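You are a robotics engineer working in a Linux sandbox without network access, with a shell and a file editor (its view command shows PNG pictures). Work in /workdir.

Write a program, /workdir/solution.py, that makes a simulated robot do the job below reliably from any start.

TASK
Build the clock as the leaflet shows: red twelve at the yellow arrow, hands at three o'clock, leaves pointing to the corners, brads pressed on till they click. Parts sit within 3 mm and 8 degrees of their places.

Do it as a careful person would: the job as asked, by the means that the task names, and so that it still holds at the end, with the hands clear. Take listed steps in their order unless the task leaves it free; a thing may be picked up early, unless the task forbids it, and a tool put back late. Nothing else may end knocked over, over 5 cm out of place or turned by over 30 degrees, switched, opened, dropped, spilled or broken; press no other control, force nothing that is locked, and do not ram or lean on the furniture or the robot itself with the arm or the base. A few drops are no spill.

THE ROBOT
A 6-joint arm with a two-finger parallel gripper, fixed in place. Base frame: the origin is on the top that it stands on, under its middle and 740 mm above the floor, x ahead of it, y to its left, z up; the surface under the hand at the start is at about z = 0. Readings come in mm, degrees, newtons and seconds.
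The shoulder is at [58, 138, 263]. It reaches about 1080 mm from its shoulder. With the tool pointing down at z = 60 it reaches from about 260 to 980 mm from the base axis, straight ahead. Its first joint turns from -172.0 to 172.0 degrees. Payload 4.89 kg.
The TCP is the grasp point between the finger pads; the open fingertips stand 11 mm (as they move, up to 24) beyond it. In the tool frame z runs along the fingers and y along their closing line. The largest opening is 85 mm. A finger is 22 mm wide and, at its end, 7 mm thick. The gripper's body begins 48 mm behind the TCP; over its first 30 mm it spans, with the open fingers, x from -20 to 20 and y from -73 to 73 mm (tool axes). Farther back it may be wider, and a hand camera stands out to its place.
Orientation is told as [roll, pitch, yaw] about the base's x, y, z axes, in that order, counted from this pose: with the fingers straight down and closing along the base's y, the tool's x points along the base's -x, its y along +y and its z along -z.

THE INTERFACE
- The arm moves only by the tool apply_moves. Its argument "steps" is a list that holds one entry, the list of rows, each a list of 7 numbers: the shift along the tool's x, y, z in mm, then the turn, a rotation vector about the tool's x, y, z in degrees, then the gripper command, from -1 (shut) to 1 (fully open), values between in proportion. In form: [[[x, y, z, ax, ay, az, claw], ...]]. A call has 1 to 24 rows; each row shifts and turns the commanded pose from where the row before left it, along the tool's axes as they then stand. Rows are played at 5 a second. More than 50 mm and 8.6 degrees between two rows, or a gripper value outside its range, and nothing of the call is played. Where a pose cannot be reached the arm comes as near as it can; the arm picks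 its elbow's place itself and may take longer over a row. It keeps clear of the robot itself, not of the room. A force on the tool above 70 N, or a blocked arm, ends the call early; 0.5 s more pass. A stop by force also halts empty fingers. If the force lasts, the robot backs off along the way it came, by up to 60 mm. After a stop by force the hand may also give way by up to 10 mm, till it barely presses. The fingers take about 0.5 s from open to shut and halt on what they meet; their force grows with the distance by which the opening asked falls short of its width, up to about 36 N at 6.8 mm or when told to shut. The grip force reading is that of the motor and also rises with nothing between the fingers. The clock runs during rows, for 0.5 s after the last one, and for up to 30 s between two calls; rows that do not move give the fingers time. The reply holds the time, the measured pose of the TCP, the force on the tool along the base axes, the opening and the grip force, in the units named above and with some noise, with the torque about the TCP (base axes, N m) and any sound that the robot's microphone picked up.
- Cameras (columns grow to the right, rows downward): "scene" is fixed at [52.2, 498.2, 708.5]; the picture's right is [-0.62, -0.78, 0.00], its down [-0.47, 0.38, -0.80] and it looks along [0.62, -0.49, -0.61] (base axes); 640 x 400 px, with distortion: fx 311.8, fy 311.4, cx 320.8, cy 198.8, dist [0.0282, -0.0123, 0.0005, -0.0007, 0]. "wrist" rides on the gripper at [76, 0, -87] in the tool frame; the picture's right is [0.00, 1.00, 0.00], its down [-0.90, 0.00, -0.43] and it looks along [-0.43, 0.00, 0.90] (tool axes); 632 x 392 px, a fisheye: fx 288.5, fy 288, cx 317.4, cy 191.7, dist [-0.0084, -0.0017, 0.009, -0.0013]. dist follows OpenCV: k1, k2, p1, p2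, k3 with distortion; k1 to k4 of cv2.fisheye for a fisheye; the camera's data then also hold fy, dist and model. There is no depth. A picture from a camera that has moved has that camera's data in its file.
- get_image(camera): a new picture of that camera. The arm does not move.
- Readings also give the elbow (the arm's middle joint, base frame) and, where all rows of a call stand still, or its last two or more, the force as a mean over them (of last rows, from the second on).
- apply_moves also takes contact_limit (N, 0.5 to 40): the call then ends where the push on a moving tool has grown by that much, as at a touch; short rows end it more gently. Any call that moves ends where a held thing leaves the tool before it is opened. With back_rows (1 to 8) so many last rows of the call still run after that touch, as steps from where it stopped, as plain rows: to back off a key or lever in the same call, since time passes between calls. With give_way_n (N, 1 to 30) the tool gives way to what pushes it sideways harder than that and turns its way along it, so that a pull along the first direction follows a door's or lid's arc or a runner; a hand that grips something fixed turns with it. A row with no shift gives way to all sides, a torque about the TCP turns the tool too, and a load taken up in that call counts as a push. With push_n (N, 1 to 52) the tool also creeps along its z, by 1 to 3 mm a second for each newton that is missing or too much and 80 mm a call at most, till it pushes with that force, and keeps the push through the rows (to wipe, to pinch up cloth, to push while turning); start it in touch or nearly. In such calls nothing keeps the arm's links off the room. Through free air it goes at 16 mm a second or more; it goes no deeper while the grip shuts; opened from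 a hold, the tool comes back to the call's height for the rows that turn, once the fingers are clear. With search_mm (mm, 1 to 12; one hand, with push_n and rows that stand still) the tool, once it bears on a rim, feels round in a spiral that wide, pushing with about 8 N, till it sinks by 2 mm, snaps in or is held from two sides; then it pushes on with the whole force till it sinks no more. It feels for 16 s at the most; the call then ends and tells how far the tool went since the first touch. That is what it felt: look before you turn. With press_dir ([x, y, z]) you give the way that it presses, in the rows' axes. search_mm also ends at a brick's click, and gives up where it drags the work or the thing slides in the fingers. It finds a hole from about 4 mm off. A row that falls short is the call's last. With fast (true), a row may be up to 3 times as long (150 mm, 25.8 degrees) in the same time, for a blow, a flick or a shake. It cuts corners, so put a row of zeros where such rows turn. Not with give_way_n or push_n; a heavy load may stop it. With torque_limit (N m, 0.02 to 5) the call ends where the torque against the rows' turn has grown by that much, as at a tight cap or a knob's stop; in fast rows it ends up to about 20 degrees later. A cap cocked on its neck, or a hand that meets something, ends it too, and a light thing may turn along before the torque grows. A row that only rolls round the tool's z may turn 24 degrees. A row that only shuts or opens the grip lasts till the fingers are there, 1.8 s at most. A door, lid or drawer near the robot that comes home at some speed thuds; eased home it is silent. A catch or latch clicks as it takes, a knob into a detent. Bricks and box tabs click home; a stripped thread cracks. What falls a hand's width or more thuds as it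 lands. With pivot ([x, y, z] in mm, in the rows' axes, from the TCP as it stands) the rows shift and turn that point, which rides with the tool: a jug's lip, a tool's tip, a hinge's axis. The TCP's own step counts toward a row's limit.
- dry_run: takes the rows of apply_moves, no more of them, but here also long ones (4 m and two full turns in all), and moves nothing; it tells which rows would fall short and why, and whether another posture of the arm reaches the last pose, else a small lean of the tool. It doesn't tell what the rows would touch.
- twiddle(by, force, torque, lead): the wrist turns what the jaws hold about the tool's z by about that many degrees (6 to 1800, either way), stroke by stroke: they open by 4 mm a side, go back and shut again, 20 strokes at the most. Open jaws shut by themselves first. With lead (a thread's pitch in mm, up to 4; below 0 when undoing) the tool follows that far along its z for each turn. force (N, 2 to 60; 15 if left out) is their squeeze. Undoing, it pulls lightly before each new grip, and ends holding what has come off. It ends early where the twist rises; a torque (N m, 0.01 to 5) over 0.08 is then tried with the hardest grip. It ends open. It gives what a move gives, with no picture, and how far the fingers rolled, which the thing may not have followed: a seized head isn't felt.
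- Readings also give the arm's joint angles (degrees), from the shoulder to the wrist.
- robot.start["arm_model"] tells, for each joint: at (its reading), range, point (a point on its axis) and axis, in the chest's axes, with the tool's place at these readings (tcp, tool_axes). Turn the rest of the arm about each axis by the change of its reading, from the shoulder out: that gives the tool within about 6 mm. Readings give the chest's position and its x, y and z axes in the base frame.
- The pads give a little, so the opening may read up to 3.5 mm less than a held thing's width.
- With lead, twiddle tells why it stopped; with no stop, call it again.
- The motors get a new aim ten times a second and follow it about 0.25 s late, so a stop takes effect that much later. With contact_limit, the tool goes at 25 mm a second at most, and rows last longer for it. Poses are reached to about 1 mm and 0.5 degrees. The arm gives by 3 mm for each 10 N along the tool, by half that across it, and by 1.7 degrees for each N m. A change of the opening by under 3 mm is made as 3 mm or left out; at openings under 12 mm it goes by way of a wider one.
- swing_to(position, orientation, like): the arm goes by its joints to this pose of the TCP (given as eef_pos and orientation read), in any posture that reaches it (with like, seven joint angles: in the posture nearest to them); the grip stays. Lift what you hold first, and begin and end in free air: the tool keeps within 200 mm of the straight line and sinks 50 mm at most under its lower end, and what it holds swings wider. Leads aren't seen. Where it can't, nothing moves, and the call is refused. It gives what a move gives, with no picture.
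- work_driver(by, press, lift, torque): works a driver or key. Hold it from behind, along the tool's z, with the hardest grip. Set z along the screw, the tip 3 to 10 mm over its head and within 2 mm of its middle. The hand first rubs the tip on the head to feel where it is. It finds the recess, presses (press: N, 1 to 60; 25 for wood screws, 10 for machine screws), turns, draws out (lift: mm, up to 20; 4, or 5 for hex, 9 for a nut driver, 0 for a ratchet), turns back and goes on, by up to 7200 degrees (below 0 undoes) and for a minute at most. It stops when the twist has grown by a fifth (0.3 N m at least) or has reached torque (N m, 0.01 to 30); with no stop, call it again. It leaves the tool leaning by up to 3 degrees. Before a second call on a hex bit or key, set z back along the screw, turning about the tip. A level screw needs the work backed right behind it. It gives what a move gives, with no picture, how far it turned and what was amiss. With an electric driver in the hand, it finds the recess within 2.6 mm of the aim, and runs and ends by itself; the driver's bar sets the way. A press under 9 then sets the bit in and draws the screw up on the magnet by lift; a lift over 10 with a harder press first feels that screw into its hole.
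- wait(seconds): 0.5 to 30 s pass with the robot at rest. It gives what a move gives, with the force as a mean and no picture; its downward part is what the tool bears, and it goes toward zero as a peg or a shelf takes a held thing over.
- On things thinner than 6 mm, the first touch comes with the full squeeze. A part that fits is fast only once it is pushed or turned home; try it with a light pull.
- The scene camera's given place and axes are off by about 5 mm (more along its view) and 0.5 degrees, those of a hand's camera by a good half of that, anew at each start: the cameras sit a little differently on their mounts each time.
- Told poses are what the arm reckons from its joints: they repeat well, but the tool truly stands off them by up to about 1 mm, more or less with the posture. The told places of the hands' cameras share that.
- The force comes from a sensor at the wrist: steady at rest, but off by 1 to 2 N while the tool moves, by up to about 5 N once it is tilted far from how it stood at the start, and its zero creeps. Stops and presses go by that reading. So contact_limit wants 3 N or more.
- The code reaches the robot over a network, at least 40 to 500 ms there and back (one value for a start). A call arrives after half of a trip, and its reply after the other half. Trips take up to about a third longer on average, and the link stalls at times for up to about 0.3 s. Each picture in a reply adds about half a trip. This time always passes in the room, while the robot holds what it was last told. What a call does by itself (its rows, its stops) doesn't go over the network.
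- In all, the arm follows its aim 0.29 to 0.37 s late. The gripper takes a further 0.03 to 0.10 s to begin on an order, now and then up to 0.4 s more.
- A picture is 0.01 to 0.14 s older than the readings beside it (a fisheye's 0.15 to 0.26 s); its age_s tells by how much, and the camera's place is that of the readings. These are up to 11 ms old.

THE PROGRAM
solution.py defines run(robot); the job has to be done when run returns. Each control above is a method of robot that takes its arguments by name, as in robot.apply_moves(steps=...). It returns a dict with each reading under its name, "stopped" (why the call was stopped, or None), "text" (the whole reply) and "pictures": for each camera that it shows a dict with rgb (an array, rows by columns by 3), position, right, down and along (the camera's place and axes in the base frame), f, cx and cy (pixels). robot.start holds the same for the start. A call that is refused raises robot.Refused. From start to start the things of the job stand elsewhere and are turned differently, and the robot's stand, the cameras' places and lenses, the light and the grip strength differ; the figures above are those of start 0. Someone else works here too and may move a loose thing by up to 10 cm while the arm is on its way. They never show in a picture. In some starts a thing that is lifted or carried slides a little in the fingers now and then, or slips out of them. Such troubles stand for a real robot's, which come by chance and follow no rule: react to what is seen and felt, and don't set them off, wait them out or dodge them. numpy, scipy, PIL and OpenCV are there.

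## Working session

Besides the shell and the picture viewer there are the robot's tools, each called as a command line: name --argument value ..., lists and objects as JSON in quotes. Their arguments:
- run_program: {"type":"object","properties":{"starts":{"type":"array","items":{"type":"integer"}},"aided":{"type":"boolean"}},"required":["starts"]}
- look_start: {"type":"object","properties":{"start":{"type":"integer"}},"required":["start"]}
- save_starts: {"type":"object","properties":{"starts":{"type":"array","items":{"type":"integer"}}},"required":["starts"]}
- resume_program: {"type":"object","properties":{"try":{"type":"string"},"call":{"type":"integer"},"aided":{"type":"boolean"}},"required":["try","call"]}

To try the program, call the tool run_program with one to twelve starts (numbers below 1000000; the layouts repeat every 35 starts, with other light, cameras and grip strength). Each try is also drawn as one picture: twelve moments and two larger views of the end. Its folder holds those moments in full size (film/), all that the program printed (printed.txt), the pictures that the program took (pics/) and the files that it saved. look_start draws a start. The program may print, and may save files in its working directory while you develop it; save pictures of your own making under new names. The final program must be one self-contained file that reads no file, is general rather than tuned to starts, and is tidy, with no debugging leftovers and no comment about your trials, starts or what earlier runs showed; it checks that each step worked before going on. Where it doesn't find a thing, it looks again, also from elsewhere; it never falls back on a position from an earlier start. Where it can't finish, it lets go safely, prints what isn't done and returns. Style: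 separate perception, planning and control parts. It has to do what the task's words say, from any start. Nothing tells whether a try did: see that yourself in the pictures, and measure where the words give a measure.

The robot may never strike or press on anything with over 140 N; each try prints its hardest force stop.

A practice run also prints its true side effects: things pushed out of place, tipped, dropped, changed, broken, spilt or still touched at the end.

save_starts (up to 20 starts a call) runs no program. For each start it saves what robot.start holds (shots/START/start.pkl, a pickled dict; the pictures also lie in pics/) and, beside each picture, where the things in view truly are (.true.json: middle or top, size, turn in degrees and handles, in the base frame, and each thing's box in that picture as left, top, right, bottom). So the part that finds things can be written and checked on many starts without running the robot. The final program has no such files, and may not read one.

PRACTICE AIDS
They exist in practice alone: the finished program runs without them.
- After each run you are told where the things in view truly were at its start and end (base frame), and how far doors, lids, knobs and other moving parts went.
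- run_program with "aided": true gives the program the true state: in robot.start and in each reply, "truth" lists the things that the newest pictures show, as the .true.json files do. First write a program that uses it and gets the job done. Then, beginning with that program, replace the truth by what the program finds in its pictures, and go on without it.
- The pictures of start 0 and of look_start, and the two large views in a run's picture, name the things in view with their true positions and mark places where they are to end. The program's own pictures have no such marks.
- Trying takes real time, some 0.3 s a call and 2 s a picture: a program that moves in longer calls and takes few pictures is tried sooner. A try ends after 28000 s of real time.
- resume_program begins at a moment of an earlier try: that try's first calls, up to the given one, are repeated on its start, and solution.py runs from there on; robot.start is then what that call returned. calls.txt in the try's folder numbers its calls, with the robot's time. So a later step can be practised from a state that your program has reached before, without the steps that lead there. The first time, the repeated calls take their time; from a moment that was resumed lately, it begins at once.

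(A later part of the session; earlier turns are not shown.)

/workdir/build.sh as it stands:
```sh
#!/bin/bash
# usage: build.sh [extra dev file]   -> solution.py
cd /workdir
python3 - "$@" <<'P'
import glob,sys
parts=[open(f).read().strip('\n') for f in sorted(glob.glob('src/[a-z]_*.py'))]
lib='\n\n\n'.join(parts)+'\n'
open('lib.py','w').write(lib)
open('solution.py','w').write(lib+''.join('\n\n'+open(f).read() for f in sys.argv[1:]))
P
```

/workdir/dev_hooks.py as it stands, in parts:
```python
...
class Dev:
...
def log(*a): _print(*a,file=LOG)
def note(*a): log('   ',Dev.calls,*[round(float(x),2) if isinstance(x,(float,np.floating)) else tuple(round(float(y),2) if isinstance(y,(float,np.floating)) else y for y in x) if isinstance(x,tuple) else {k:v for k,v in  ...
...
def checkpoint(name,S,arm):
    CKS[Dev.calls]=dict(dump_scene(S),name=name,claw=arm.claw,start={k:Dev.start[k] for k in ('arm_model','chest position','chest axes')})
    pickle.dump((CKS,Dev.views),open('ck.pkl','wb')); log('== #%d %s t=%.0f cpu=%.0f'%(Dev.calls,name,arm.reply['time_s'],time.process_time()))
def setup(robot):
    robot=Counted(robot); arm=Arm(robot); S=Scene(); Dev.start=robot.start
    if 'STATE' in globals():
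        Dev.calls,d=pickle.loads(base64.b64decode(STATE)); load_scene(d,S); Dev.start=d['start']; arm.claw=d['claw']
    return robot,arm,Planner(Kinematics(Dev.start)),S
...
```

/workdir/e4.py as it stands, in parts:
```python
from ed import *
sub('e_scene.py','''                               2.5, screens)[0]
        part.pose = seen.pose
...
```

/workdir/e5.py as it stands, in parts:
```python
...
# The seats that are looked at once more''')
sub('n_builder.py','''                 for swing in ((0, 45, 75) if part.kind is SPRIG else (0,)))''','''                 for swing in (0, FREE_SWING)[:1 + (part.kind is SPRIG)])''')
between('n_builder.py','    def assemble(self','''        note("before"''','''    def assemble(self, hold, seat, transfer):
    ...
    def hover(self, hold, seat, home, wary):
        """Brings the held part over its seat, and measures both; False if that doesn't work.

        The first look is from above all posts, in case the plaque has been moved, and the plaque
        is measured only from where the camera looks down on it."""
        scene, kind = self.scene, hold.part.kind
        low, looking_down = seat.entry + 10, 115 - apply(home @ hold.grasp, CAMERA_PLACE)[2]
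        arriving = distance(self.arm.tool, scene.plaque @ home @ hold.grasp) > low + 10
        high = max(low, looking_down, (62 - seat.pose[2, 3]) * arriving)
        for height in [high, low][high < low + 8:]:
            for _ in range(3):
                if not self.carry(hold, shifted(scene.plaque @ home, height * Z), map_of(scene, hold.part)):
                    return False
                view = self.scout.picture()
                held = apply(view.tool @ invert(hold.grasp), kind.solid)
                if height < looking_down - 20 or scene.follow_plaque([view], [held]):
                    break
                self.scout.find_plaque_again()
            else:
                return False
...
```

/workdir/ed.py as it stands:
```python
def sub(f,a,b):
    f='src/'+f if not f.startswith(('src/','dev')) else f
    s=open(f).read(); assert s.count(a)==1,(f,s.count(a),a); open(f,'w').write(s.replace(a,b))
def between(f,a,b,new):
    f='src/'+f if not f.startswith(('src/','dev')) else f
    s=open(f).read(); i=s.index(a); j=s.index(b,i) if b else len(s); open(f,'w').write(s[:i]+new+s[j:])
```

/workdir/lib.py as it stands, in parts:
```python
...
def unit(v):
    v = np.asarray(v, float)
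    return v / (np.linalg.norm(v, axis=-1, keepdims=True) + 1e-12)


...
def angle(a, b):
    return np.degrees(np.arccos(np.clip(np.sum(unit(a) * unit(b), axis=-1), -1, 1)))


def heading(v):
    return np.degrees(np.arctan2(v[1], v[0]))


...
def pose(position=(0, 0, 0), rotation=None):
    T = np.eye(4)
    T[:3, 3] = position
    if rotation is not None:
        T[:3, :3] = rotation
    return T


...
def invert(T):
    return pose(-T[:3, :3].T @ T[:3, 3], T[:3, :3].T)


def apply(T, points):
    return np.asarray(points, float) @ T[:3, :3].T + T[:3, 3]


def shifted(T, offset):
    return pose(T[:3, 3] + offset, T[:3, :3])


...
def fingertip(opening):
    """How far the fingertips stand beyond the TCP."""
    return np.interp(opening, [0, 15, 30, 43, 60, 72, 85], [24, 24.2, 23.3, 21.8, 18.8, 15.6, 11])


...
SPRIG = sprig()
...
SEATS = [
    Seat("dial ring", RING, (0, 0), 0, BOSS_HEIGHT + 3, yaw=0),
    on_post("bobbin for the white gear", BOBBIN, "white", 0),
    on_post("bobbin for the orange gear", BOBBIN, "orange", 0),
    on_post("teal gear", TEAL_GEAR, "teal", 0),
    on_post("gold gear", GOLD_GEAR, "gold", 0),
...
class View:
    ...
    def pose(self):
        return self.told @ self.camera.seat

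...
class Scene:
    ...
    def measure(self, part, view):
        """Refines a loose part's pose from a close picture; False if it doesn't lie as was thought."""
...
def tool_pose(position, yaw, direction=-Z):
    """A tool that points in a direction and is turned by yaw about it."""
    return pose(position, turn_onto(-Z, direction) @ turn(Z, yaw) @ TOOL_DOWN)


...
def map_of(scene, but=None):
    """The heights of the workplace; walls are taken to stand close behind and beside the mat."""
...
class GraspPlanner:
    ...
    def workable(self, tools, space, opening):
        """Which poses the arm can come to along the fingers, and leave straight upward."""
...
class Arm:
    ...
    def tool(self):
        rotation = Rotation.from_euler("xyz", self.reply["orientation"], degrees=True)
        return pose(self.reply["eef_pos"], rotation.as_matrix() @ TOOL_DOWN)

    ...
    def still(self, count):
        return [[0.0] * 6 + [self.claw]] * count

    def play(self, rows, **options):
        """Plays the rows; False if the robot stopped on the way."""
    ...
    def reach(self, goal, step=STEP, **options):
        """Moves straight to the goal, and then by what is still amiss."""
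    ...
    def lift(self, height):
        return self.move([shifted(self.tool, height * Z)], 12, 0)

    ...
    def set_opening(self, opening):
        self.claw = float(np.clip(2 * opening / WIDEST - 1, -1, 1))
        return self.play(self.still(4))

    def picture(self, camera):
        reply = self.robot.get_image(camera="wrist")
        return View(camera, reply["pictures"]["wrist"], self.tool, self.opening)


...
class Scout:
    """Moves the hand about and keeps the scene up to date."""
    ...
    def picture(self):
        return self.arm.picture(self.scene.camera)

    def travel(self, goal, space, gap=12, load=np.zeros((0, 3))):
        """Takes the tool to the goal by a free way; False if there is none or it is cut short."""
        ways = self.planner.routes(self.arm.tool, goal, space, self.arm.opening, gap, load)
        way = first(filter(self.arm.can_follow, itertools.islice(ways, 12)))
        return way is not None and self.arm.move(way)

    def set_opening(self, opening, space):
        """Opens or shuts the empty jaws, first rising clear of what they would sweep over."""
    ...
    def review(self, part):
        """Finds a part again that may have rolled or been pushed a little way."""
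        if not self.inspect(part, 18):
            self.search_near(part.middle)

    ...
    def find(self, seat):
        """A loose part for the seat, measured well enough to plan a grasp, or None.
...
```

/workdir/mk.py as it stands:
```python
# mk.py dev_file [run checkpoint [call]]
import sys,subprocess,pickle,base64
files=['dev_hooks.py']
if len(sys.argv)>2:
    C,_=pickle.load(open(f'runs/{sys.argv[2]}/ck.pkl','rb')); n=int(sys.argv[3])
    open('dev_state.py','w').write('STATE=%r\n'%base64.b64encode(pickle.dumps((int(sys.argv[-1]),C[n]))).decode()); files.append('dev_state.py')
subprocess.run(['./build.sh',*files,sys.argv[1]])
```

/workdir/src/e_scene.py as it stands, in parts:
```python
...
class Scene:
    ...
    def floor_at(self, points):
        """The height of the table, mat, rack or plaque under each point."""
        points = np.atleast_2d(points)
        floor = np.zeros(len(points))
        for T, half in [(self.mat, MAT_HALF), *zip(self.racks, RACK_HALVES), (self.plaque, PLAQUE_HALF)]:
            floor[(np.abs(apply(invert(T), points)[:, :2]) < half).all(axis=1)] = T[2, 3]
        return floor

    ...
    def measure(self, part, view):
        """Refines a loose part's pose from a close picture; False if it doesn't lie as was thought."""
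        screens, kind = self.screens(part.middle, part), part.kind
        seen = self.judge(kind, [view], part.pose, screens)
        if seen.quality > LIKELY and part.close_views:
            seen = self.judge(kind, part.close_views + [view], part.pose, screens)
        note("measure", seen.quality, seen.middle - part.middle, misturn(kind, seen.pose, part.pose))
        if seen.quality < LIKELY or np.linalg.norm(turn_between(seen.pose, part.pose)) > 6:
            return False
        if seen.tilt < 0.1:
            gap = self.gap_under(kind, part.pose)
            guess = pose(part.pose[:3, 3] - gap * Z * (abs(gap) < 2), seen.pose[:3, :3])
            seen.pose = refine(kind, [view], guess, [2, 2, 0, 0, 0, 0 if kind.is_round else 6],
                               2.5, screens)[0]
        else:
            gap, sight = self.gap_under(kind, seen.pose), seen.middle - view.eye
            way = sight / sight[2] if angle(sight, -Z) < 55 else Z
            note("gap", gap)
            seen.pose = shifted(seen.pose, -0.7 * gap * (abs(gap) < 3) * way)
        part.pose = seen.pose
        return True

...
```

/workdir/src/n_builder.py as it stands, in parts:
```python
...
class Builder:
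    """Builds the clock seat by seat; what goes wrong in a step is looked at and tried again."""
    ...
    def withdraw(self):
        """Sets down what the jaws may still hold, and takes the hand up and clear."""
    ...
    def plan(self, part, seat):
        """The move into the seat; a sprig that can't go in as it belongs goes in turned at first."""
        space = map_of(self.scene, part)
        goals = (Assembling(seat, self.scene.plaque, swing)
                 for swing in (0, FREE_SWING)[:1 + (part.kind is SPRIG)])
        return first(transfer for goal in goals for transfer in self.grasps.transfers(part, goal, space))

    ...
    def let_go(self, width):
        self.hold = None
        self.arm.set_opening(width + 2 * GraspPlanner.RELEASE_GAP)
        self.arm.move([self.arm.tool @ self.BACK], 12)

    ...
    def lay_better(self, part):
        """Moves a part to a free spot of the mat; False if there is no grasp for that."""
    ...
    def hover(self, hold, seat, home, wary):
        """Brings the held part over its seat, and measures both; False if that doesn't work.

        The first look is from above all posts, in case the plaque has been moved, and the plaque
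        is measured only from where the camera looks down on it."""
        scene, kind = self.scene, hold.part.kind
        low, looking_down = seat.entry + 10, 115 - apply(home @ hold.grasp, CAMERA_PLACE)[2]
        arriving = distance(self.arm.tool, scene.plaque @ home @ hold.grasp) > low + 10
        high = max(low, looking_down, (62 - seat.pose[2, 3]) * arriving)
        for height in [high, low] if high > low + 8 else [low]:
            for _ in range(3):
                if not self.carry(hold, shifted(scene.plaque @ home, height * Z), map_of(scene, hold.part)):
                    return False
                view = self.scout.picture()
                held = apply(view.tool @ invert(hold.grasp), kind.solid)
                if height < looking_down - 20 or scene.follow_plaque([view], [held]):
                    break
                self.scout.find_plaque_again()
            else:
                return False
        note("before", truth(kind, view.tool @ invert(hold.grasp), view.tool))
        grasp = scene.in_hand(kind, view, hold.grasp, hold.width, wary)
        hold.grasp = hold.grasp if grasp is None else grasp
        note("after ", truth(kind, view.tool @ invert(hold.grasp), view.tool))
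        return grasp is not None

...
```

```bash
cd /workdir && cut -c1-200 runs/033_start7/log.txt | grep -v "audit\|on seat" | head -70
```

```text
== #534 lower leaves t=965 cpu=1
    542 take leaf sprig [ 375.26 -320.19    6.65] 88.94 w 3.0 5.5 tilt 1.16 0.0 tip [ 7.37 18.74  8.5 ] short 0.0
    547 measure 1.23 [-0.    0.01  0.  ] 0.2
    547 gap -1.38
    547 measured [-0.06  0.51  0.96] [-0.18 -0.04  0.08] T:[-0.2 -0.3 -0.7] yaw+2.3 tilt 90/89
    549 grip 2.4 35.7 [-0.68 -0.52 -0.13]
    553 set down [601.54 225.41  15.95] 90.0
    562 take leaf sprig [601.32 223.96  14.31] 90.23 w 42.78 5.5 tilt 48.29 42.1 tip [ 1.89 11.89  2.1 ] short 6.13
    566 measure 1.23 [-0.04  0.17  0.45] 0.82
    566 gap -1.34
    566 measured [0.04 0.06 1.57] [ 0.26 -0.7  -0.33] T:[ 1.   0.3 -0.8] yaw+1.8 tilt 90/90
   #568  [615.9, 208.8, 34.8] F [-0.1, 0.2, 1.5] op 32.4 1.7 {'stopped in row 4': 'the held thing left the tool; the commanded pose is now the measured one'}
    568 grip 32.4 1.7 [0.09 0.04 0.15]
lower leaves: the jaws did not close on the part as planned
    577 take leaf sprig [604.12 226.84  14.24] 89.89 w 42.78 5.5 tilt 41.92 48.1 tip [ 2.37 11.64  2.04] short 6.99
    581 measure 1.25 [-0.21  0.19  0.86] 1.6
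    581 gap -1.15
    581 measured [-0.45  0.39  1.9 ] [ 0.39  0.78 -1.33] T:[ 0.6  0.4 -0.9] yaw+2.2 tilt 90/89
   #584  [618.5, 214.2, 36.4] F [0.0, 0.8, 1.4] op 30.4 13.8 {'stopped in row 4': 'the held thing left the tool; the commanded pose is now the measured one'}
    584 grip 30.4 13.8 [-0.12  0.32 -0.32]
lower leaves: the jaws did not close on the part as planned
    594 take leaf sprig [605.26 228.99  14.73] 90.1 w 42.78 5.5 tilt 48.14 42.1 tip [ 2.49 11.58  1.35] short 6.87
    598 measure 1.2 [0.04 0.12 0.05] 0.84
    598 gap -1.23
    598 measured [0.25 0.07 1.01] [ 0.57 -0.57  0.25] T:[-0.5  0.2 -0.6] yaw+1.8 tilt 90/90
   #600  [622.5, 216.4, 34.1] F [0.1, 0.3, 0.9] op 32.8 12.3 {'stopped in row 4': 'the held thing left the tool; the commanded pose is now the measured one'}
    600 grip 32.8 12.3 [-0.48 -0.27 -0.71]
lower leaves: the jaws did not close on the part as planned
    609 take leaf sprig [606.19 230.84  14.53] 89.42 w 3.0 5.5 tilt 1.47 0.0 tip [ 3.91 20.74  8.5 ] short 0.0
    614 measure 1.18 [ 0.   -0.04 -0.07] 0.45
    614 gap -1.56
    614 measured [-0.4  -0.46  0.99] [-0.45 -0.04 -0.08] T:[ 0.4  0.4 -0.9] yaw+1.5 tilt 90/90
    616 grip 2.4 36.5 [0.87 0.35 0.37]
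    620 set down [592.45 235.76  16.23] 90.4
    629 take leaf sprig [594.09 234.83  15.01] 89.98 w 42.78 5.5 tilt 54.0 36.1 tip [ 1.43 12.14  2.21] short 5.12
    634 measure 1.2 [0.08 0.14 0.06] 0.8
    634 gap -1.01
    634 measured [0.18 0.03 0.97] [ 0.22 -0.77 -0.03] T:[-0.   0.3 -0.7] yaw+2.1 tilt 90/89
   #637  [610.5, 217.4, 33.8] F [-0.6, 0.2, 1.8] op 29.6 0.3 {'stopped in row 4': 'the held thing left the tool; the commanded pose is now the measured one'}
    637 grip 29.6 0.3 [-0.46  0.63 -0.94]
lower leaves: the jaws did not close on the part as planned
    646 take leaf sprig [598.35 238.65  14.43] 90.94 w 42.78 5.5 tilt 43.03 48.1 tip [ 2.37 11.64  2.04] short 6.99
    650 measure 1.25 [-0.08  0.16  0.59] 0.61
    650 gap -1.2
    650 measured [-0.06  0.3   1.5 ] [-0.31  0.28 -0.45] T:[ 0.5  0.  -1.1] yaw-0.9 tilt 90/91
   #652  [616.1, 230.2, 35.6] F [0.6, 0.1, 1.2] op 31.2 15.4 {'stopped in row 4': 'the held thing left the tool; the commanded pose is now the measured one'}
    652 grip 31.2 15.4 [ 0.   -0.34  0.35]
lower leaves: the jaws did not close on the part as planned
    661 take leaf sprig [599.53 241.63  14.83] 89.69 w 42.78 5.5 tilt 47.71 42.1 tip [ 1.89 11.89  2.1 ] short 6.13
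    665 measure 1.19 [-0.07  0.16  0.06] 1.01
    665 gap -1.16
    665 measured [-0.05  0.09  1.08] [-0.04 -0.9   0.46] T:[ 0.3  0.6 -0.5] yaw+2.4 tilt 90/89
   #669  [619.1, 233.0, 35.1] F [0.1, 0.8, 1.1] op 30.8 14.6 {'stopped in row 4': 'the held thing left the tool; the commanded pose is now the measured one'}
    669 grip 30.8 14.6 [ 0.19  0.5  -0.18]
lower leaves: the jaws did not close on the part as planned
    678 take leaf sprig [601.45 244.04  14.1 ] 92.44 w 3.0 5.5 tilt 2.86 0.0 tip [ 7.37 18.74  8.5 ] short 0.0
    683 measure 1.17 [-0.29  0.07  0.03] 0.72
    683 gap -2.64
    683 measured [-0.97 -0.9   1.92] [-0.54 -0.46  0.13] T:[ 0.7  1.7 -1.4] yaw-4.1 tilt 90/93
    685 grip 2.4 36.1 [-0.14 -0.2   0.27]
    689 set down [592.24 236.24  16.22] 89.9
    698 take leaf sprig [593.33 234.77  15.06] 89.69 w 42.78 5.5 tilt 53.71 36.1 tip [ 1.43 12.14  2.21] short 5.12
    703 measure 1.22 [0.05 0.1  0.04] 0.55
    703 gap -0.95
    703 measured [ 0.14 -0.06  0.84] [ 0.18 -0.52  0.03] T:[-0.2  0.4 -0.7] yaw+2.2 tilt 90/89
   #705  [608.7, 218.8, 33.8] F [-0.1, 0.5, 1.4] op 30.8 14.6 {'stopped in row 4': 'the held thing left the tool; the commanded pose is now the measured one'}
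    705 grip 30.8 14.6 [0.5  0.06 0.4 ]
lower leaves: the jaws did not close on the part as planned
    714 take leaf sprig [594.85 237.44  14.87] 89.31 w 42.78 5.5 tilt 47.35 42.1 tip [ 1.89 11.89  2.1 ] short 6.13
    718 measure 1.22 [0.1  0.12 0.46] 0.82
```

```bash
cd /workdir && python3 - <<'E'
from ed import *
sub('n_builder.py','for height in [high, low][high < low + 8:]:','for height in [high, low] if high > low + 8 else [low]:')
E
cat > dev_x.py <<'E'
def run(robot):
    robot,arm,P,S=setup(robot); scout=Scout(arm,P,S); B=Builder(scout); seat=SEATS[19]
    def true_c():
        T=[t for t in Dev.truth if t['name'].startswith('green')]
        t=min(T,key=lambda t:np.linalg.norm(t['centre']-arm.tool[:3,3])); return t
    try:
        part=scout.find(seat); B.lay_better(part)
        for steps in ([45,41,38,35,32,29],[45,41,38,35,32,29],[34],[29],[44,36],[44,33]):
            part=scout.find(seat); tr=B.plan(part,seat)
            if tr is None: B.lay_better(part); part=scout.find(seat); tr=B.plan(part,seat)
            space=map_of(S); scout.set_opening(tr.width+2*tr.gap,space)
            if not scout.travel(part.pose@tr.grasp@B.BACK,space): continue
            S.measure(part,scout.picture()); tool=part.pose@tr.grasp
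            arm.reach(tool,5,contact_limit=4)
            log('--',steps,'w',round(tr.width,1),'tilt',round(angle(tool[:3,2],-Z)),'tip',apply(tr.grasp,fingertip(tr.width)*Z),'err',apply(invert(tool),arm.tool[:3,3]))
            def show(tag):
                scout.picture(); t=true_c()
                c=apply(invert(part.pose),t['centre'])
                note(tag,arm.opening,arm.reply['finger_force'],'c',c,'roll',heading(c)-90,'tilt',t['tilt'],arm.force)
            show('open')
            for o in steps:
                arm.set_opening(o); arm.play(arm.still(2)); show(o)
            arm.lift(6); arm.play(arm.still(3)); show('up'); arm.lift(-5)
            B.let_go(tr.width); scout.review(part)
    finally:
        arm.play(arm.still(1)); checkpoint('end',S,arm)
    B.withdraw()
E
python3 mk.py dev_x.py 031_start7 533
```

```text
(no output)
```

resume_program --try "031_start7" --call 533 --aided true

```text
start 7: the program ran to its end; ended at 1314 s after 211 calls; force stops 0; side effects: none; picture: runs/034_start7/film.png
truly, at the start (base frame, mm): clock plaque middle [442.0, 53.0, 35.0], turned -135.0 degrees; cream dial ring middle [283.0, -120.0, 12.0], turned -95.0 degrees; short hour hand middle [565.0, 218.0, 13.0], turned -45.0 degrees; long minute hand middle [631.0, 285.0, 12.0], turned -45.0 degrees; gold gear middle [652.0, 91.0, 14.0], turned 28.0 degrees; teal gear middle [601.0, 157.0, 14.0], turned 80.0 degrees; orange gear middle [735.0, 262.0, 14.0], turned -34.0 degrees; wooden bobbin middle [866.0, 156.0, 7.0], turned -46.0 degrees; white gear middle [762.0, 106.0, 14.0], turned 142.0 degrees; wooden bobbin middle [623.0, 227.0, 15.0], turned 153.0 degrees; red cast flower middle [315.0, -364.0, 16.0], turned 97.0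 degrees; yellow cast flower middle [265.0, -296.0, 24.0], turned -132.0 degrees; red cast flower middle [336.0, -265.0, 28.0], turned -69.0 degrees; blue cast flower middle [435.0, -166.0, 28.0], turned -135.0 degrees; green leaf sprig middle [173.0, -193.0, 26.0], turned 135.0 degrees; green leaf sprig middle [374.0, -332.0, 14.0], turned -95.0 degrees
truly, at the end (base frame, mm): clock plaque middle [442.0, 53.0, 35.0], turned -135.0 degrees; cream dial ring middle [442.0, 52.0, 32.0], turned -135.0 degrees; short hour hand middle [433.0, 45.0, 42.0], turned 132.0 degrees; long minute hand middle [458.0, 37.0, 51.0], turned -135.0 degrees; gold gear middle [548.0, 85.0, 34.0], turned 29.0 degrees; teal gear middle [469.0, 161.0, 34.0], turned 81.0 degrees; orange gear middle [503.0, 118.0, 47.0], turned -34.0 degrees; wooden bobbin middle [503.0, 117.0, 34.0], turned -50.0 degrees; white gear middle [530.0, 43.0, 47.0], turned 98.0 degrees; wooden bobbin middle [530.0, 43.0, 34.0], turned 142.0 degrees; red cast flower middle [353.0, 57.0, 30.0], turned 98.0 degrees; yellow cast flower middle [355.0, 2.0, 30.0], turned -28.0 degrees; red cast flower middle [394.0, -36.0, 30.0], turned -83.0 degrees; blue cast flower middle [448.0, -37.0, 30.0], turned -90.0 degrees; green leaf sprig middle [417.0, -89.0, 28.0], turned 176.0 degrees; green leaf sprig middle [640.0, 228.0, 22.0], turned 30.0 degrees
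```

```bash
cd /workdir && cut -c1-170 runs/034_start7/log.txt | grep -v "audit\|on seat\|measure" | head -80
```

```text
    541 take leaf sprig [ 375.32 -320.28    6.82] 89.05 w 6.0 5.5 tilt 1.3 0.0 tip [  3.05  -1.76 -14.  ] short 0.0
    547 gap -1.19
    550 grip 4.4 37.9 [ 0.02 -0.18  0.19]
    554 set down [620.53 226.53  15.68] 89.8
    567 gap -0.66
-- [45, 41, 38, 35, 32, 29] w 42.8 tilt 53 tip [ 2.47 11.59  0.59] err [0.27 0.42 0.36]
    571 open 54.0 0.1 c [ 1.25 14.37 -1.23] roll -4.99 tilt 90 [-0.6  1.7 -1.9]
    574 45 45.2 0.1 c [ 1.25 14.37 -1.23] roll -4.99 tilt 90 [-1.1  1.7 -2.3]
    577 41 41.2 0.2 c [ 1.25 14.37 -1.23] roll -4.99 tilt 90 [-1.   1.9 -2.3]
    580 38 38.4 0.0 c [ 0.82 15.62 -1.73] roll -3.0 tilt 90 [-1.1  1.9 -1.7]
    583 35 34.0 1.8 c [-0.91 16.63 -1.71] roll 3.12 tilt 90 [-1.1  2.  -1.8]
    586 32 32.0 4.0 c [-0.91 16.63 -1.71] roll 3.12 tilt 90 [-1.3  1.7 -1.7]
    589 29 30.4 7.7 c [-1.18 16.19 -2.57] roll 4.16 tilt 90 [-1.   1.6 -2. ]
    592 up 30.4 7.6 c [-6.36 19.22 -2.5 ] roll 18.3 tilt 90 [-0.7  1.9 -2.5]
    606 gap -0.94
-- [45, 41, 38, 35, 32, 29] w 42.8 tilt 53 tip [ 1.43 12.14  2.21] err [ 0.37  0.36 -0.24]
    608 open 54.4 0.1 c [ 1.37 14.44 -1.63] roll -5.41 tilt 90 [-1.   2.1 -1.9]
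    611 45 45.2 0.1 c [ 1.37 14.44 -1.63] roll -5.41 tilt 90 [-1.3  1.9 -1.8]
    614 41 41.2 0.1 c [ 1.37 14.44 -1.63] roll -5.41 tilt 90 [-1.2  2.  -1.8]
    617 38 36.8 2.2 c [ 0.51 14.96 -1.61] roll -1.96 tilt 90 [-1.6  2.3 -0.8]
    620 35 36.0 0.1 c [-0.34 15.47 -1.6 ] roll 1.28 tilt 90 [-1.1  1.9 -1.9]
    623 32 32.0 0.1 c [ -5.58   3.4  -17.08] roll 58.64 tilt 90 [-1.4  1.5 -1.4]
    626 29 29.2 0.0 c [ -5.58   3.4  -17.08] roll 58.64 tilt 90 [-1.4  1.5 -1.4]
    629 up 29.2 0.1 c [ -5.58   3.4  -17.08] roll 58.64 tilt 90 [-0.9  2.2 -2. ]
    645 gap -1.06
-- [34] w 42.8 tilt 47 tip [ 3.08 11.26  0.61] err [-0.53 -0.17 -0.24]
    648 open 54.0 0.0 c [ 0.44 13.97  0.25] roll -1.82 tilt 90 [-0.7  1.1  1. ]
    651 34 34.4 1.0 c [-2.66 14.57 -0.75] roll 10.35 tilt 89 [-0.5  0.6  0.9]
    654 up 34.4 1.0 c [-7.93 17.43 -0.67] roll 24.46 tilt 89 [-1.   0.8  1. ]
    670 gap -0.59
-- [29] w 42.8 tilt 47 tip [ 2.49 11.58  1.35] err [ 0.09 -0.04 -0.18]
    672 open 54.4 0.1 c [ 1.04 13.77 -0.25] roll -4.32 tilt 90 [-1.   0.5  1. ]
    675 29 30.4 10.9 c [-2.04 14.51 -3.24] roll 8.02 tilt 90 [-0.7  0.3  1.5]
    678 up 30.0 0.0 c [  2.08  15.78 -12.2 ] roll -7.52 tilt 90 [-0.7  0.7  0.5]
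    692 gap -1.31
-- [44, 36] w 42.8 tilt 42 tip [ 2.37 11.64  2.04] err [-0.63 -0.49 -0.08]
    696 open 48.0 0.1 c [ 1.2  14.12 -0.65] roll -4.87 tilt 90 [0.  0.3 1.3]
    699 44 44.0 0.1 c [ 1.2  14.12 -0.65] roll -4.87 tilt 90 [-0.1  0.4  1.7]
    702 36 36.8 2.9 c [-0.82 12.74 -0.77] roll 3.67 tilt 90 [0.2 0.2 1.4]
    705 up 36.8 2.5 c [-5.08 15.36 -0.74] roll 18.3 tilt 90 [0.1 0.8 0.9]
    719 gap -1.01
-- [44, 33] w 42.8 tilt 41 tip [ 3.03 11.29  1.37] err [-0.5   0.46 -0.45]
    722 open 54.4 0.0 c [ 1.   13.77 -0.44] roll -4.13 tilt 90 [0.  0.4 1.3]
    725 44 44.4 0.1 c [ 1.   13.77 -0.44] roll -4.13 tilt 90 [0.2 0.  1.1]
    728 33 32.8 1.8 c [-3.34 14.36 -1.38] roll 13.09 tilt 89 [-0.1  0.3  1.3]
    731 up 32.8 2.5 c [-7.62 16.94 -1.32] roll 24.21 tilt 89 [-0.3  0.7  0.6]
== #742 end t=1310 cpu=29
```

```bash
cd /workdir && python3 - <<'E'
from ed import *
sub('e_scene.py','seen.pose = shifted(seen.pose, -0.7 * gap * (abs(gap) < 3) * way)','seen.pose = shifted(seen.pose, -gap * (0 < gap < 3) * way)')
E
cat > dev_x.py <<'E'
def run(robot):
    robot,arm,P,S=setup(robot); scout=Scout(arm,P,S); B=Builder(scout); seat=SEATS[19]
    def true_c():
        T=[t for t in Dev.truth if t['name'].startswith('green')]
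        t=min(T,key=lambda t:np.linalg.norm(t['centre']-arm.tool[:3,3])); return t
    try:
        part=scout.find(seat); B.lay_better(part)
        for mode,p,s in itertools.product(('fast','slow'),(45,54,62),(4.5,6.5,8.5)):
            for k in range(3):
                part=scout.find(seat); space=map_of(S); a=unit(part.pose[:3,2]*(1,1,0))
                d=-(np.sin(np.radians(p))*a+np.cos(np.radians(p))*Z); tool=tool_pose((0,0,0),heading(a)+180,d)
                if tool[2,0]<0: tool=tool_pose((0,0,0),heading(a),d)
                c=tool[:3,1]; ext=(apply(part.pose,SPRIG.corners)-part.pose[:3,3])@c
                corner=part.pose[:3,3]+s*a+c*(ext.min()+ext.max())/2; corner[2]=S.floor_at(corner)[0]+0.8
                tool[:3,3]=corner+11*tool[:3,0]-23.0*d
                if abs(part.tilt-90)<8 and B.grasps.workable(tool[None],space,54)[0]: break
                B.lay_better(part)
            else: continue
            scout.set_opening(54,space)
            if not scout.travel(tool@B.BACK,space): continue
            g=invert(part.pose)@tool; z=tool[2,3]; S.measure(part,scout.picture()); t2=part.pose@g; tool[:2,3]=t2[:2,3]
            c0=apply(invert(part.pose),true_c()['centre'])
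            arm.reach(tool,5,contact_limit=4); out=[]
            err=arm.tool[:3,3]-tool[:3,3]
            if mode=='fast': arm.set_opening(29); arm.play(arm.still(2))
            else:
                for o in (42,38,35,32,29):
                    arm.set_opening(o); out.append((arm.opening,arm.reply['finger_force']))
                    if arm.reply['finger_force']>5: break
            t0=arm.tool; arm.lift(8); arm.play(arm.still(3)); scout.picture(); t=true_c()
            c=apply(invert(part.pose),t['centre']-(arm.tool-t0)[:3,3])
            log('--',mode,p,s,'err s %.1f h %.1f'%(err@a-c0[2],err[2]),'end',arm.opening,arm.reply['finger_force'],'dc',(c-c0).round(1),'tilt',t['tilt'],out)
            arm.lift(-7)
            B.let_go(43); scout.review(part)
    finally:
        arm.play(arm.still(1)); checkpoint('end',S,arm)
    B.withdraw()
E
python3 mk.py dev_x.py 031_start7 533
```

```text
(no output)
```

resume_program --try "031_start7" --call 533 --aided true

```text
start 7: the program crashed; ended at 1245 s after 137 calls; force stops 0; side effects: none; picture: runs/035_start7/film.png
truly, at the start (base frame, mm): clock plaque middle [442.0, 53.0, 35.0], turned -135.0 degrees; cream dial ring middle [283.0, -120.0, 12.0], turned -95.0 degrees; short hour hand middle [565.0, 218.0, 13.0], turned -45.0 degrees; long minute hand middle [631.0, 285.0, 12.0], turned -45.0 degrees; gold gear middle [652.0, 91.0, 14.0], turned 28.0 degrees; teal gear middle [601.0, 157.0, 14.0], turned 80.0 degrees; orange gear middle [735.0, 262.0, 14.0], turned -34.0 degrees; wooden bobbin middle [866.0, 156.0, 7.0], turned -46.0 degrees; white gear middle [762.0, 106.0, 14.0], turned 142.0 degrees; wooden bobbin middle [623.0, 227.0, 15.0], turned 153.0 degrees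; red cast flower middle [315.0, -364.0, 16.0], turned 97.0 degrees; yellow cast flower middle [265.0, -296.0, 24.0], turned -132.0 degrees; red cast flower middle [336.0, -265.0, 28.0], turned -69.0 degrees; blue cast flower middle [435.0, -166.0, 28.0], turned -135.0 degrees; green leaf sprig middle [173.0, -193.0, 26.0], turned 135.0 degrees; green leaf sprig middle [374.0, -332.0, 14.0], turned -95.0 degrees
truly, at the end (base frame, mm): clock plaque middle [442.0, 53.0, 35.0], turned -135.0 degrees; cream dial ring middle [442.0, 52.0, 32.0], turned -135.0 degrees; short hour hand middle [433.0, 45.0, 42.0], turned 132.0 degrees; long minute hand middle [458.0, 37.0, 51.0], turned -135.0 degrees; gold gear middle [548.0, 85.0, 34.0], turned 29.0 degrees; teal gear middle [469.0, 161.0, 34.0], turned 81.0 degrees; orange gear middle [503.0, 118.0, 47.0], turned -34.0 degrees; wooden bobbin middle [503.0, 117.0, 34.0], turned -50.0 degrees; white gear middle [530.0, 43.0, 47.0], turned 98.0 degrees; red cast flower middle [353.0, 57.0, 30.0], turned 98.0 degrees; yellow cast flower middle [355.0, 2.0, 30.0], turned -28.0 degrees; red cast flower middle [394.0, -36.0, 30.0], turned -83.0 degrees; blue cast flower middle [448.0, -37.0, 30.0], turned -90.0 degrees; green leaf sprig middle [417.0, -89.0, 28.0], turned 176.0 degrees; green leaf sprig middle [591.0, 188.0, 22.0], turned -133.0 degrees; silver brad middle [503.0, 117.0, 60.0], turned -5.0 degrees
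Traceback (most recent call last):
  File "solution.py", line 2650, in run
    B.lay_better(part)
    ~~~~~~~~~~~~^^^^^^
  File "solution.py", line 2349, in lay_better
    self.set_down(self.take(part, transfer), transfer)
                  ~~~~~~~~~^^^^^^^^^^^^^^^^
  File "solution.py", line 2286, in take
    hold, corners = self.grip(part, transfer), apply(part.pose, part.kind.corners)
                    ~~~~~~~~~^^^^^^^^^^^^^^^^
  File "solution.py", line 2280, in grip
    raise Trouble("the jaws did not close on the part as planned")
<run_path>.Trouble: the jaws did not close on the part as planned
```

```bash
cd /workdir && grep "^--\|take\|#" runs/035_start7/log.txt | cut -c1-190 | head -60
```

```text
    541 take leaf sprig [ 375.32 -320.28    6.82] 89.05 w 6.0 5.5 tilt 1.3 0.0 tip [  3.05  -1.76 -14.  ] short 0.0
   #571  [600.2, 221.7, 32.4] F [-0.6, 1.5, -1.2] op 30.4 4.3 {'stopped in row 4': 'the held thing left the tool; the commanded pose is now the measured one'}
-- fast 45 4.5 err s -0.2 h -0.4 end 30.4 3.5 dc [-6.6  3.7 -0.3] tilt 90 []
   #594  [589.3, 212.8, 33.0] F [-0.9, 2.1, -1.2] op 30.8 16.7 {'stopped in row 4': 'the held thing left the tool; the commanded pose is now the measured one'}
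   #595  [589.1, 212.9, 33.2] F [-1.1, 2.1, -1.1] op 31.2 14.7 {'stopped in row 2': 'the held thing left the tool; the commanded pose is now the measured one'}
-- fast 45 6.5 err s 0.1 h -0.0 end 30.8 5.8 dc [ 5.1 -0.  -2. ] tilt 90 []
   #616  [585.7, 211.1, 32.3] F [-0.8, 1.5, -1.3] op 30.4 13.6 {'stopped in row 4': 'the held thing left the tool; the commanded pose is now the measured one'}
   #617  [585.7, 211.1, 32.2] F [-0.9, 1.4, -1.4] op 30.8 6.4 {'stopped in row 2': 'the held thing left the tool; the commanded pose is now the measured one'}
-- fast 45 8.5 err s 1.2 h 0.2 end 30.8 5.2 dc [-1.9  2.2 -0.7] tilt 90 []
   #640  [583.5, 206.9, 31.0] F [-1.0, 1.8, -0.9] op 30.8 12.6 {'stopped in row 4': 'the held thing left the tool; the commanded pose is now the measured one'}
   #641  [583.3, 207.0, 31.1] F [-0.9, 1.8, -1.3] op 31.6 14.2 {'stopped in row 2': 'the held thing left the tool; the commanded pose is now the measured one'}
   #642  [582.2, 207.1, 38.3] F [-0.9, 2.0, -1.8] op 32.4 12.0 {'stopped in row 1': 'the held thing left the tool; the commanded pose is now the measured one'}
   #643  [582.1, 207.2, 38.8] F [-1.0, 1.2, -0.2] op 30.4 5.9 {'stopped in row 3': 'the held thing left the tool; the commanded pose is now the measured one'}
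-- fast 54 4.5 err s 2.0 h -0.4 end 30.4 5.9 dc [ 6.1 -1.1 -2.1] tilt 91 []
    654 take leaf sprig [601.97 201.29  14.67] 89.23 w 42.78 5.5 tilt 3.27 0.0 tip [8.12 8.58 7.2 ] short 0.0
   #660  [589.7, 198.8, 34.6] F [0.0, 0.5, 0.7] op 30.8 6.6 {'stopped in row 4': 'the held thing left the tool; the commanded pose is now the measured one'}
== #670 end t=1245 cpu=25
```

```bash
cd /workdir && python3 - <<'E'
from ed import *
sub('dev_x.py',"for mode,p,s in itertools.product(('fast','slow'),(45,54,62),(4.5,6.5,8.5)):","for mode,p,s in itertools.product((5,2),(42,52,62),(4.5,6.5,8.5)):")
sub('dev_x.py',"""                B.lay_better(part)
            else""","""                with contextlib.suppress(Trouble): B.lay_better(part)
            else""")
sub('dev_x.py',"['finger_force']>5: break","['finger_force']>mode: break")
sub('dev_x.py',"(42,38,35,32,29)","(42,39,36,33,30,27)")
sub('dev_x.py',"def run(robot):","def run(robot):\n    for h in SPRIG.handles[1:7]: h.awkward=15")
E
python3 mk.py dev_x.py 031_start7 533
```

```text
(no output)
```

resume_program --try "031_start7" --call 533 --aided true

```text
start 7: the program ran to its end; ended at 1902 s after 508 calls; force stops 0; side effects: none; picture: runs/036_start7/film.png
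truly, at the start (base frame, mm): clock plaque middle [442.0, 53.0, 35.0], turned -135.0 degrees; cream dial ring middle [283.0, -120.0, 12.0], turned -95.0 degrees; short hour hand middle [565.0, 218.0, 13.0], turned -45.0 degrees; long minute hand middle [631.0, 285.0, 12.0], turned -45.0 degrees; gold gear middle [652.0, 91.0, 14.0], turned 28.0 degrees; teal gear middle [601.0, 157.0, 14.0], turned 80.0 degrees; orange gear middle [735.0, 262.0, 14.0], turned -34.0 degrees; wooden bobbin middle [866.0, 156.0, 7.0], turned -46.0 degrees; white gear middle [762.0, 106.0, 14.0], turned 142.0 degrees; wooden bobbin middle [623.0, 227.0, 15.0], turned 153.0 degrees; red cast flower middle [315.0, -364.0, 16.0], turned 97.0 degrees; yellow cast flower middle [265.0, -296.0, 24.0], turned -132.0 degrees; red cast flower middle [336.0, -265.0, 28.0], turned -69.0 degrees; blue cast flower middle [435.0, -166.0, 28.0], turned -135.0 degrees; green leaf sprig middle [173.0, -193.0, 26.0], turned 135.0 degrees; green leaf sprig middle [374.0, -332.0, 14.0], turned -95.0 degrees
truly, at the end (base frame, mm): clock plaque middle [442.0, 53.0, 35.0], turned -135.0 degrees; cream dial ring middle [442.0, 52.0, 32.0], turned -135.0 degrees; short hour hand middle [433.0, 45.0, 43.0], turned 132.0 degrees; long minute hand middle [458.0, 37.0, 51.0], turned -135.0 degrees; gold gear middle [548.0, 85.0, 34.0], turned 29.0 degrees; teal gear middle [469.0, 161.0, 34.0], turned 81.0 degrees; orange gear middle [503.0, 118.0, 47.0], turned -34.0 degrees; wooden bobbin middle [503.0, 117.0, 35.0], turned -50.0 degrees; white gear middle [531.0, 43.0, 47.0], turned 98.0 degrees; wooden bobbin middle [530.0, 43.0, 35.0], turned 142.0 degrees; red cast flower middle [353.0, 58.0,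 30.0], turned 98.0 degrees; yellow cast flower middle [356.0, 2.0, 30.0], turned -28.0 degrees; red cast flower middle [394.0, -36.0, 30.0], turned -83.0 degrees; blue cast flower middle [448.0, -37.0, 30.0], turned -90.0 degrees; green leaf sprig middle [417.0, -89.0, 28.0], turned 176.0 degrees; green leaf sprig middle [574.0, 216.0, 22.0], turned -148.0 degrees
```

```bash
cd /workdir && grep "^--\|take\|#\|grip" runs/036_start7/log.txt | cut -c1-190 | sed "s/; the commanded.*//" | head -60
```

```text
    541 take leaf sprig [ 375.31 -320.27    6.85] 89.02 w 6.0 5.5 tilt 1.29 0.0 tip [  3.05  -1.76 -14.  ] short 0.0
    550 grip 4.4 37.8 [-0.28 -0.49 -0.47]
   #572  [602.9, 222.2, 33.8] F [-1.1, 1.6, -1.2] op 33.6 2.1 {'stopped in row 4': 'the held thing left the tool
   #573  [602.6, 222.4, 34.0] F [-1.7, 1.5, -0.7] op 32.4 6.4 {'stopped in row 4': 'the held thing left the tool
   #574  [602.5, 222.5, 41.6] F [-0.7, 1.6, -1.6] op 29.6 0.1 {'stopped in row 1': 'the held thing left the tool
-- 5 42 4.5 err s 1.4 h 0.3 end 29.6 0.4 dc [5.5 2.  3.1] tilt 90 [(42.0, 0.0), (39.2, 0.2), (35.6, 0.8), (33.6, 2.1), (32.4, 6.4)]
   #598  [592.4, 222.6, 33.9] F [-0.3, 1.5, -1.3] op 32.4 10.1 {'stopped in row 4': 'the held thing left the tool
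-- 5 42 6.5 err s 1.9 h 0.2 end 31.6 4.6 dc [-0.7  3.5 -1.7] tilt 90 [(42.0, 0.1), (39.2, 0.0), (36.0, 2.1), (32.8, 2.5), (32.4, 10.1)]
   #621  [588.7, 221.2, 32.7] F [-0.4, 0.8, -1.2] op 34.0 1.0 {'stopped in row 4': 'the held thing left the tool
   #622  [588.7, 221.4, 32.9] F [-0.4, 1.1, -1.1] op 32.0 6.9 {'stopped in row 4': 'the held thing left the tool
   #623  [588.5, 221.4, 40.4] F [-0.5, 1.1, -1.5] op 32.0 8.5 {'stopped in row 1': 'the held thing left the tool
-- 5 42 8.5 err s 1.8 h -0.6 end 31.2 5.3 dc [ 2.7 -0.2 -0.4] tilt 90 [(42.0, 0.0), (38.8, 0.0), (36.0, 0.1), (34.0, 1.0), (32.0, 6.9)]
   #644  [586.2, 218.1, 31.1] F [-0.4, 1.4, -1.6] op 34.0 0.6 {'stopped in row 4': 'the held thing left the tool
   #645  [586.1, 218.3, 31.2] F [-0.9, 1.4, -1.4] op 31.6 4.4 {'stopped in row 4': 'the held thing left the tool
-- 5 52 4.5 err s 1.1 h -0.6 end 29.6 10.5 dc [-0.8  3.5 -0.6] tilt 90 [(42.0, 0.0), (38.8, 0.1), (36.4, 0.9), (34.0, 0.6), (31.6, 4.4), (29.6, 10.3)]
   #672  [582.3, 217.1, 30.9] F [-0.2, 1.3, -1.5] op 31.2 11.2 {'stopped in row 4': 'the held thing left the tool
   #673  [582.2, 217.0, 38.7] F [-0.7, 0.7, -1.6] op 30.8 9.1 {'stopped in row 1': 'the held thing left the tool
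   #674  [582.2, 217.1, 39.3] F [-0.9, 0.8, -0.9] op 32.0 11.5 {'stopped in row 2': 'the held thing left the tool
-- 5 52 6.5 err s 0.7 h -0.7 end 32.0 11.5 dc [ 4.2 -1.4 -1.8] tilt 90 [(42.4, 0.0), (39.2, 0.1), (34.8, 0.7), (32.8, 3.3), (31.2, 11.2)]
   #696  [579.7, 216.1, 31.4] F [-0.2, 1.7, -1.9] op 35.6 2.0 {'stopped in row 4': 'the held thing left the tool
   #697  [579.7, 216.1, 31.4] F [-0.2, 1.7, -1.6] op 33.6 1.8 {'stopped in row 4': 'the held thing left the tool
   #698  [579.7, 216.3, 31.5] F [-0.4, 1.6, -1.9] op 32.0 8.1 {'stopped in row 4': 'the held thing left the tool
   #699  [579.7, 216.6, 38.9] F [-0.4, 1.6, -1.7] op 30.0 0.1 {'stopped in row 1': 'the held thing left the tool
-- 5 52 8.5 err s 0.4 h -0.1 end 30.0 0.1 dc [ 3.1 -1.4 -4.7] tilt 90 [(42.4, 0.0), (39.2, 0.1), (35.6, 2.0), (33.6, 1.8), (32.0, 8.1)]
    711 take leaf sprig [597.71 198.14  14.83] 88.98 w 28.0 5.5 tilt 1.34 0.0 tip [ 3.53 -2.04 -0.  ] short 0.0
    717 grip 22.0 14.5 [ 0.32 -0.36 -0.22]
   #740  [591.1, 247.8, 29.7] F [0.5, 1.6, -2.3] op 33.6 2.6 {'stopped in row 3': 'the held thing left the tool
   #741  [591.1, 247.9, 29.7] F [0.3, 1.7, -1.8] op 32.0 5.5 {'stopped in row 4': 'the held thing left the tool
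-- 5 62 4.5 err s 1.2 h 0.4 end 30.8 5.8 dc [-0.3  3.  -1.6] tilt 90 [(42.4, 0.1), (39.2, 0.0), (34.8, 1.2), (33.6, 2.6), (32.0, 5.5)]
   #766  [587.4, 248.5, 29.3] F [0.4, 1.3, -2.0] op 32.4 8.8 {'stopped in row 4': 'the held thing left the tool
   #767  [587.6, 248.5, 36.8] F [0.0, 1.3, -2.5] op 32.0 8.9 {'stopped in row 1': 'the held thing left the tool
-- 5 62 6.5 err s 1.9 h -0.3 end 31.6 5.2 dc [ 4.6 -1.1 -0.7] tilt 90 [(42.4, 0.0), (39.2, 0.1), (36.0, 2.1), (32.8, 2.7), (32.4, 8.8)]
   #770  [587.8, 248.1, 30.7] F [0.6, 1.1, -1.9] op 30.0 0.2 {'stopped in row 1': 'the held thing left the tool
-- 5 62 8.5 err s 1.8 h -0.5 end 26.8 0.0 dc [10.8  2.1 -7.7] tilt 90 [(42.0, 0.0), (38.8, 0.0), (36.0, 0.0), (32.8, 0.0), (30.0, 0.1), (26.8, 0.1)]
   #818  [576.9, 217.4, 33.3] F [-0.9, 1.1, -1.3] op 31.6 9.9 {'stopped in row 4': 'the held thing left the tool
-- 2 42 4.5 err s 1.3 h -0.4 end 31.2 5.7 dc [-1.7  2.4 -0.2] tilt 90 [(42.0, 0.1), (38.8, 0.0), (36.0, 0.1), (33.6, 1.7), (31.6, 9.9)]
   #841  [572.4, 215.1, 33.9] F [-0.9, 1.4, -0.6] op 32.0 6.8 {'stopped in row 4': 'the held thing left the tool
   #842  [572.5, 215.1, 43.7] F [-1.9, 0.6, 2.6] op 30.4 2.4 {'stopped in row 1': 'the held thing left the tool
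-- 2 42 6.5 err s 0.6 h 0.5 end 30.4 1.9 dc [ 7.6 -2.9 -0. ] tilt 90 [(42.4, 0.0), (39.2, 0.0), (33.6, 1.5), (33.6, 1.9), (32.0, 6.8)]
   #863  [568.1, 213.8, 33.0] F [-1.1, 1.4, -1.1] op 34.0 1.4 {'stopped in row 4': 'the held thing left the tool
   #864  [568.0, 214.0, 33.2] F [-0.8, 1.2, -0.6] op 31.6 11.6 {'stopped in row 4': 'the held thing left the tool
   #865  [567.7, 214.0, 41.8] F [-0.4, 2.0, -1.0] op 30.0 0.1 {'stopped in row 1': 'the held thing left the tool
-- 2 42 8.5 err s 0.8 h -0.4 end 30.0 0.3 dc [ 4.4 -1.9 -3.9] tilt 91 [(42.4, 0.0), (39.2, 0.1), (35.6, 0.1), (34.0, 1.4), (31.6, 11.6)]
    877 take leaf sprig [587.27 204.35  14.6 ] 88.79 w 28.0 5.5 tilt 1.39 0.0 tip [ 3.53 -2.04 -0.  ] short 0.0
    883 grip 22.0 14.5 [-0.27  0.28 -0.02]
   #907  [593.2, 243.5, 30.8] F [0.1, 1.3, -1.4] op 33.6 1.5 {'stopped in row 4': 'the held thing left the tool
-- 2 52 4.5 err s 1.0 h -0.7 end 30.0 8.0 dc [-0.8  2.2 -0.7] tilt 90 [(42.0, 0.0), (38.8, 0.0), (36.0, 0.1), (33.6, 1.5), (30.0, 8.1)]
   #930  [589.8, 245.7, 32.1] F [0.1, 1.8, -1.6] op 34.0 3.9 {'stopped in row 4': 'the held thing left the tool
-- 2 52 6.5 err s 1.3 h 0.6 end 33.6 1.8 dc [-2.6  1.9 -0.9] tilt 90 [(42.4, 0.0), (39.2, 0.2), (34.4, 1.2), (34.0, 3.9)]
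   #952  [584.3, 247.0, 31.5] F [-0.1, 1.4, -1.4] op 35.2 0.2 {'stopped in row 4': 'the held thing left the tool
-- 2 52 8.5 err s 1.5 h -0.1 end 33.2 2.8 dc [-0.6  2.5 -0.5] tilt 90 [(42.4, 0.0), (39.2, 0.1), (35.2, 0.2), (33.2, 2.9)]
   #975  [580.3, 245.9, 29.3] F [0.0, 1.7, -1.7] op 35.2 1.2 {'stopped in row 4': 'the held thing left the tool
-- 2 62 4.5 err s 0.6 h 0.1 end 32.8 2.5 dc [-0.5  2.6 -0.5] tilt 90 [(42.4, 0.1), (39.2, 0.0), (35.2, 1.2), (32.8, 2.7)]
-- 2 62 6.5 err s 1.3 h 0.3 end 32.8 3.2 dc [-0.1  2.8 -1.4] tilt 90 [(42.4, 0.0), (39.2, 0.0), (34.8, 1.4), (32.8, 3.2)]
-- 2 62 8.5 err s 0.9 h -0.3 end 27.2 0.1 dc [ 8.8 -0.2 -6.4] tilt 90 [(42.4, 0.1), (39.2, 0.0), (36.4, 0.1), (33.2, 0.0), (30.4, 0.0), (27.2, 0.0)]
== #1039 end t=1898 cpu=74
```

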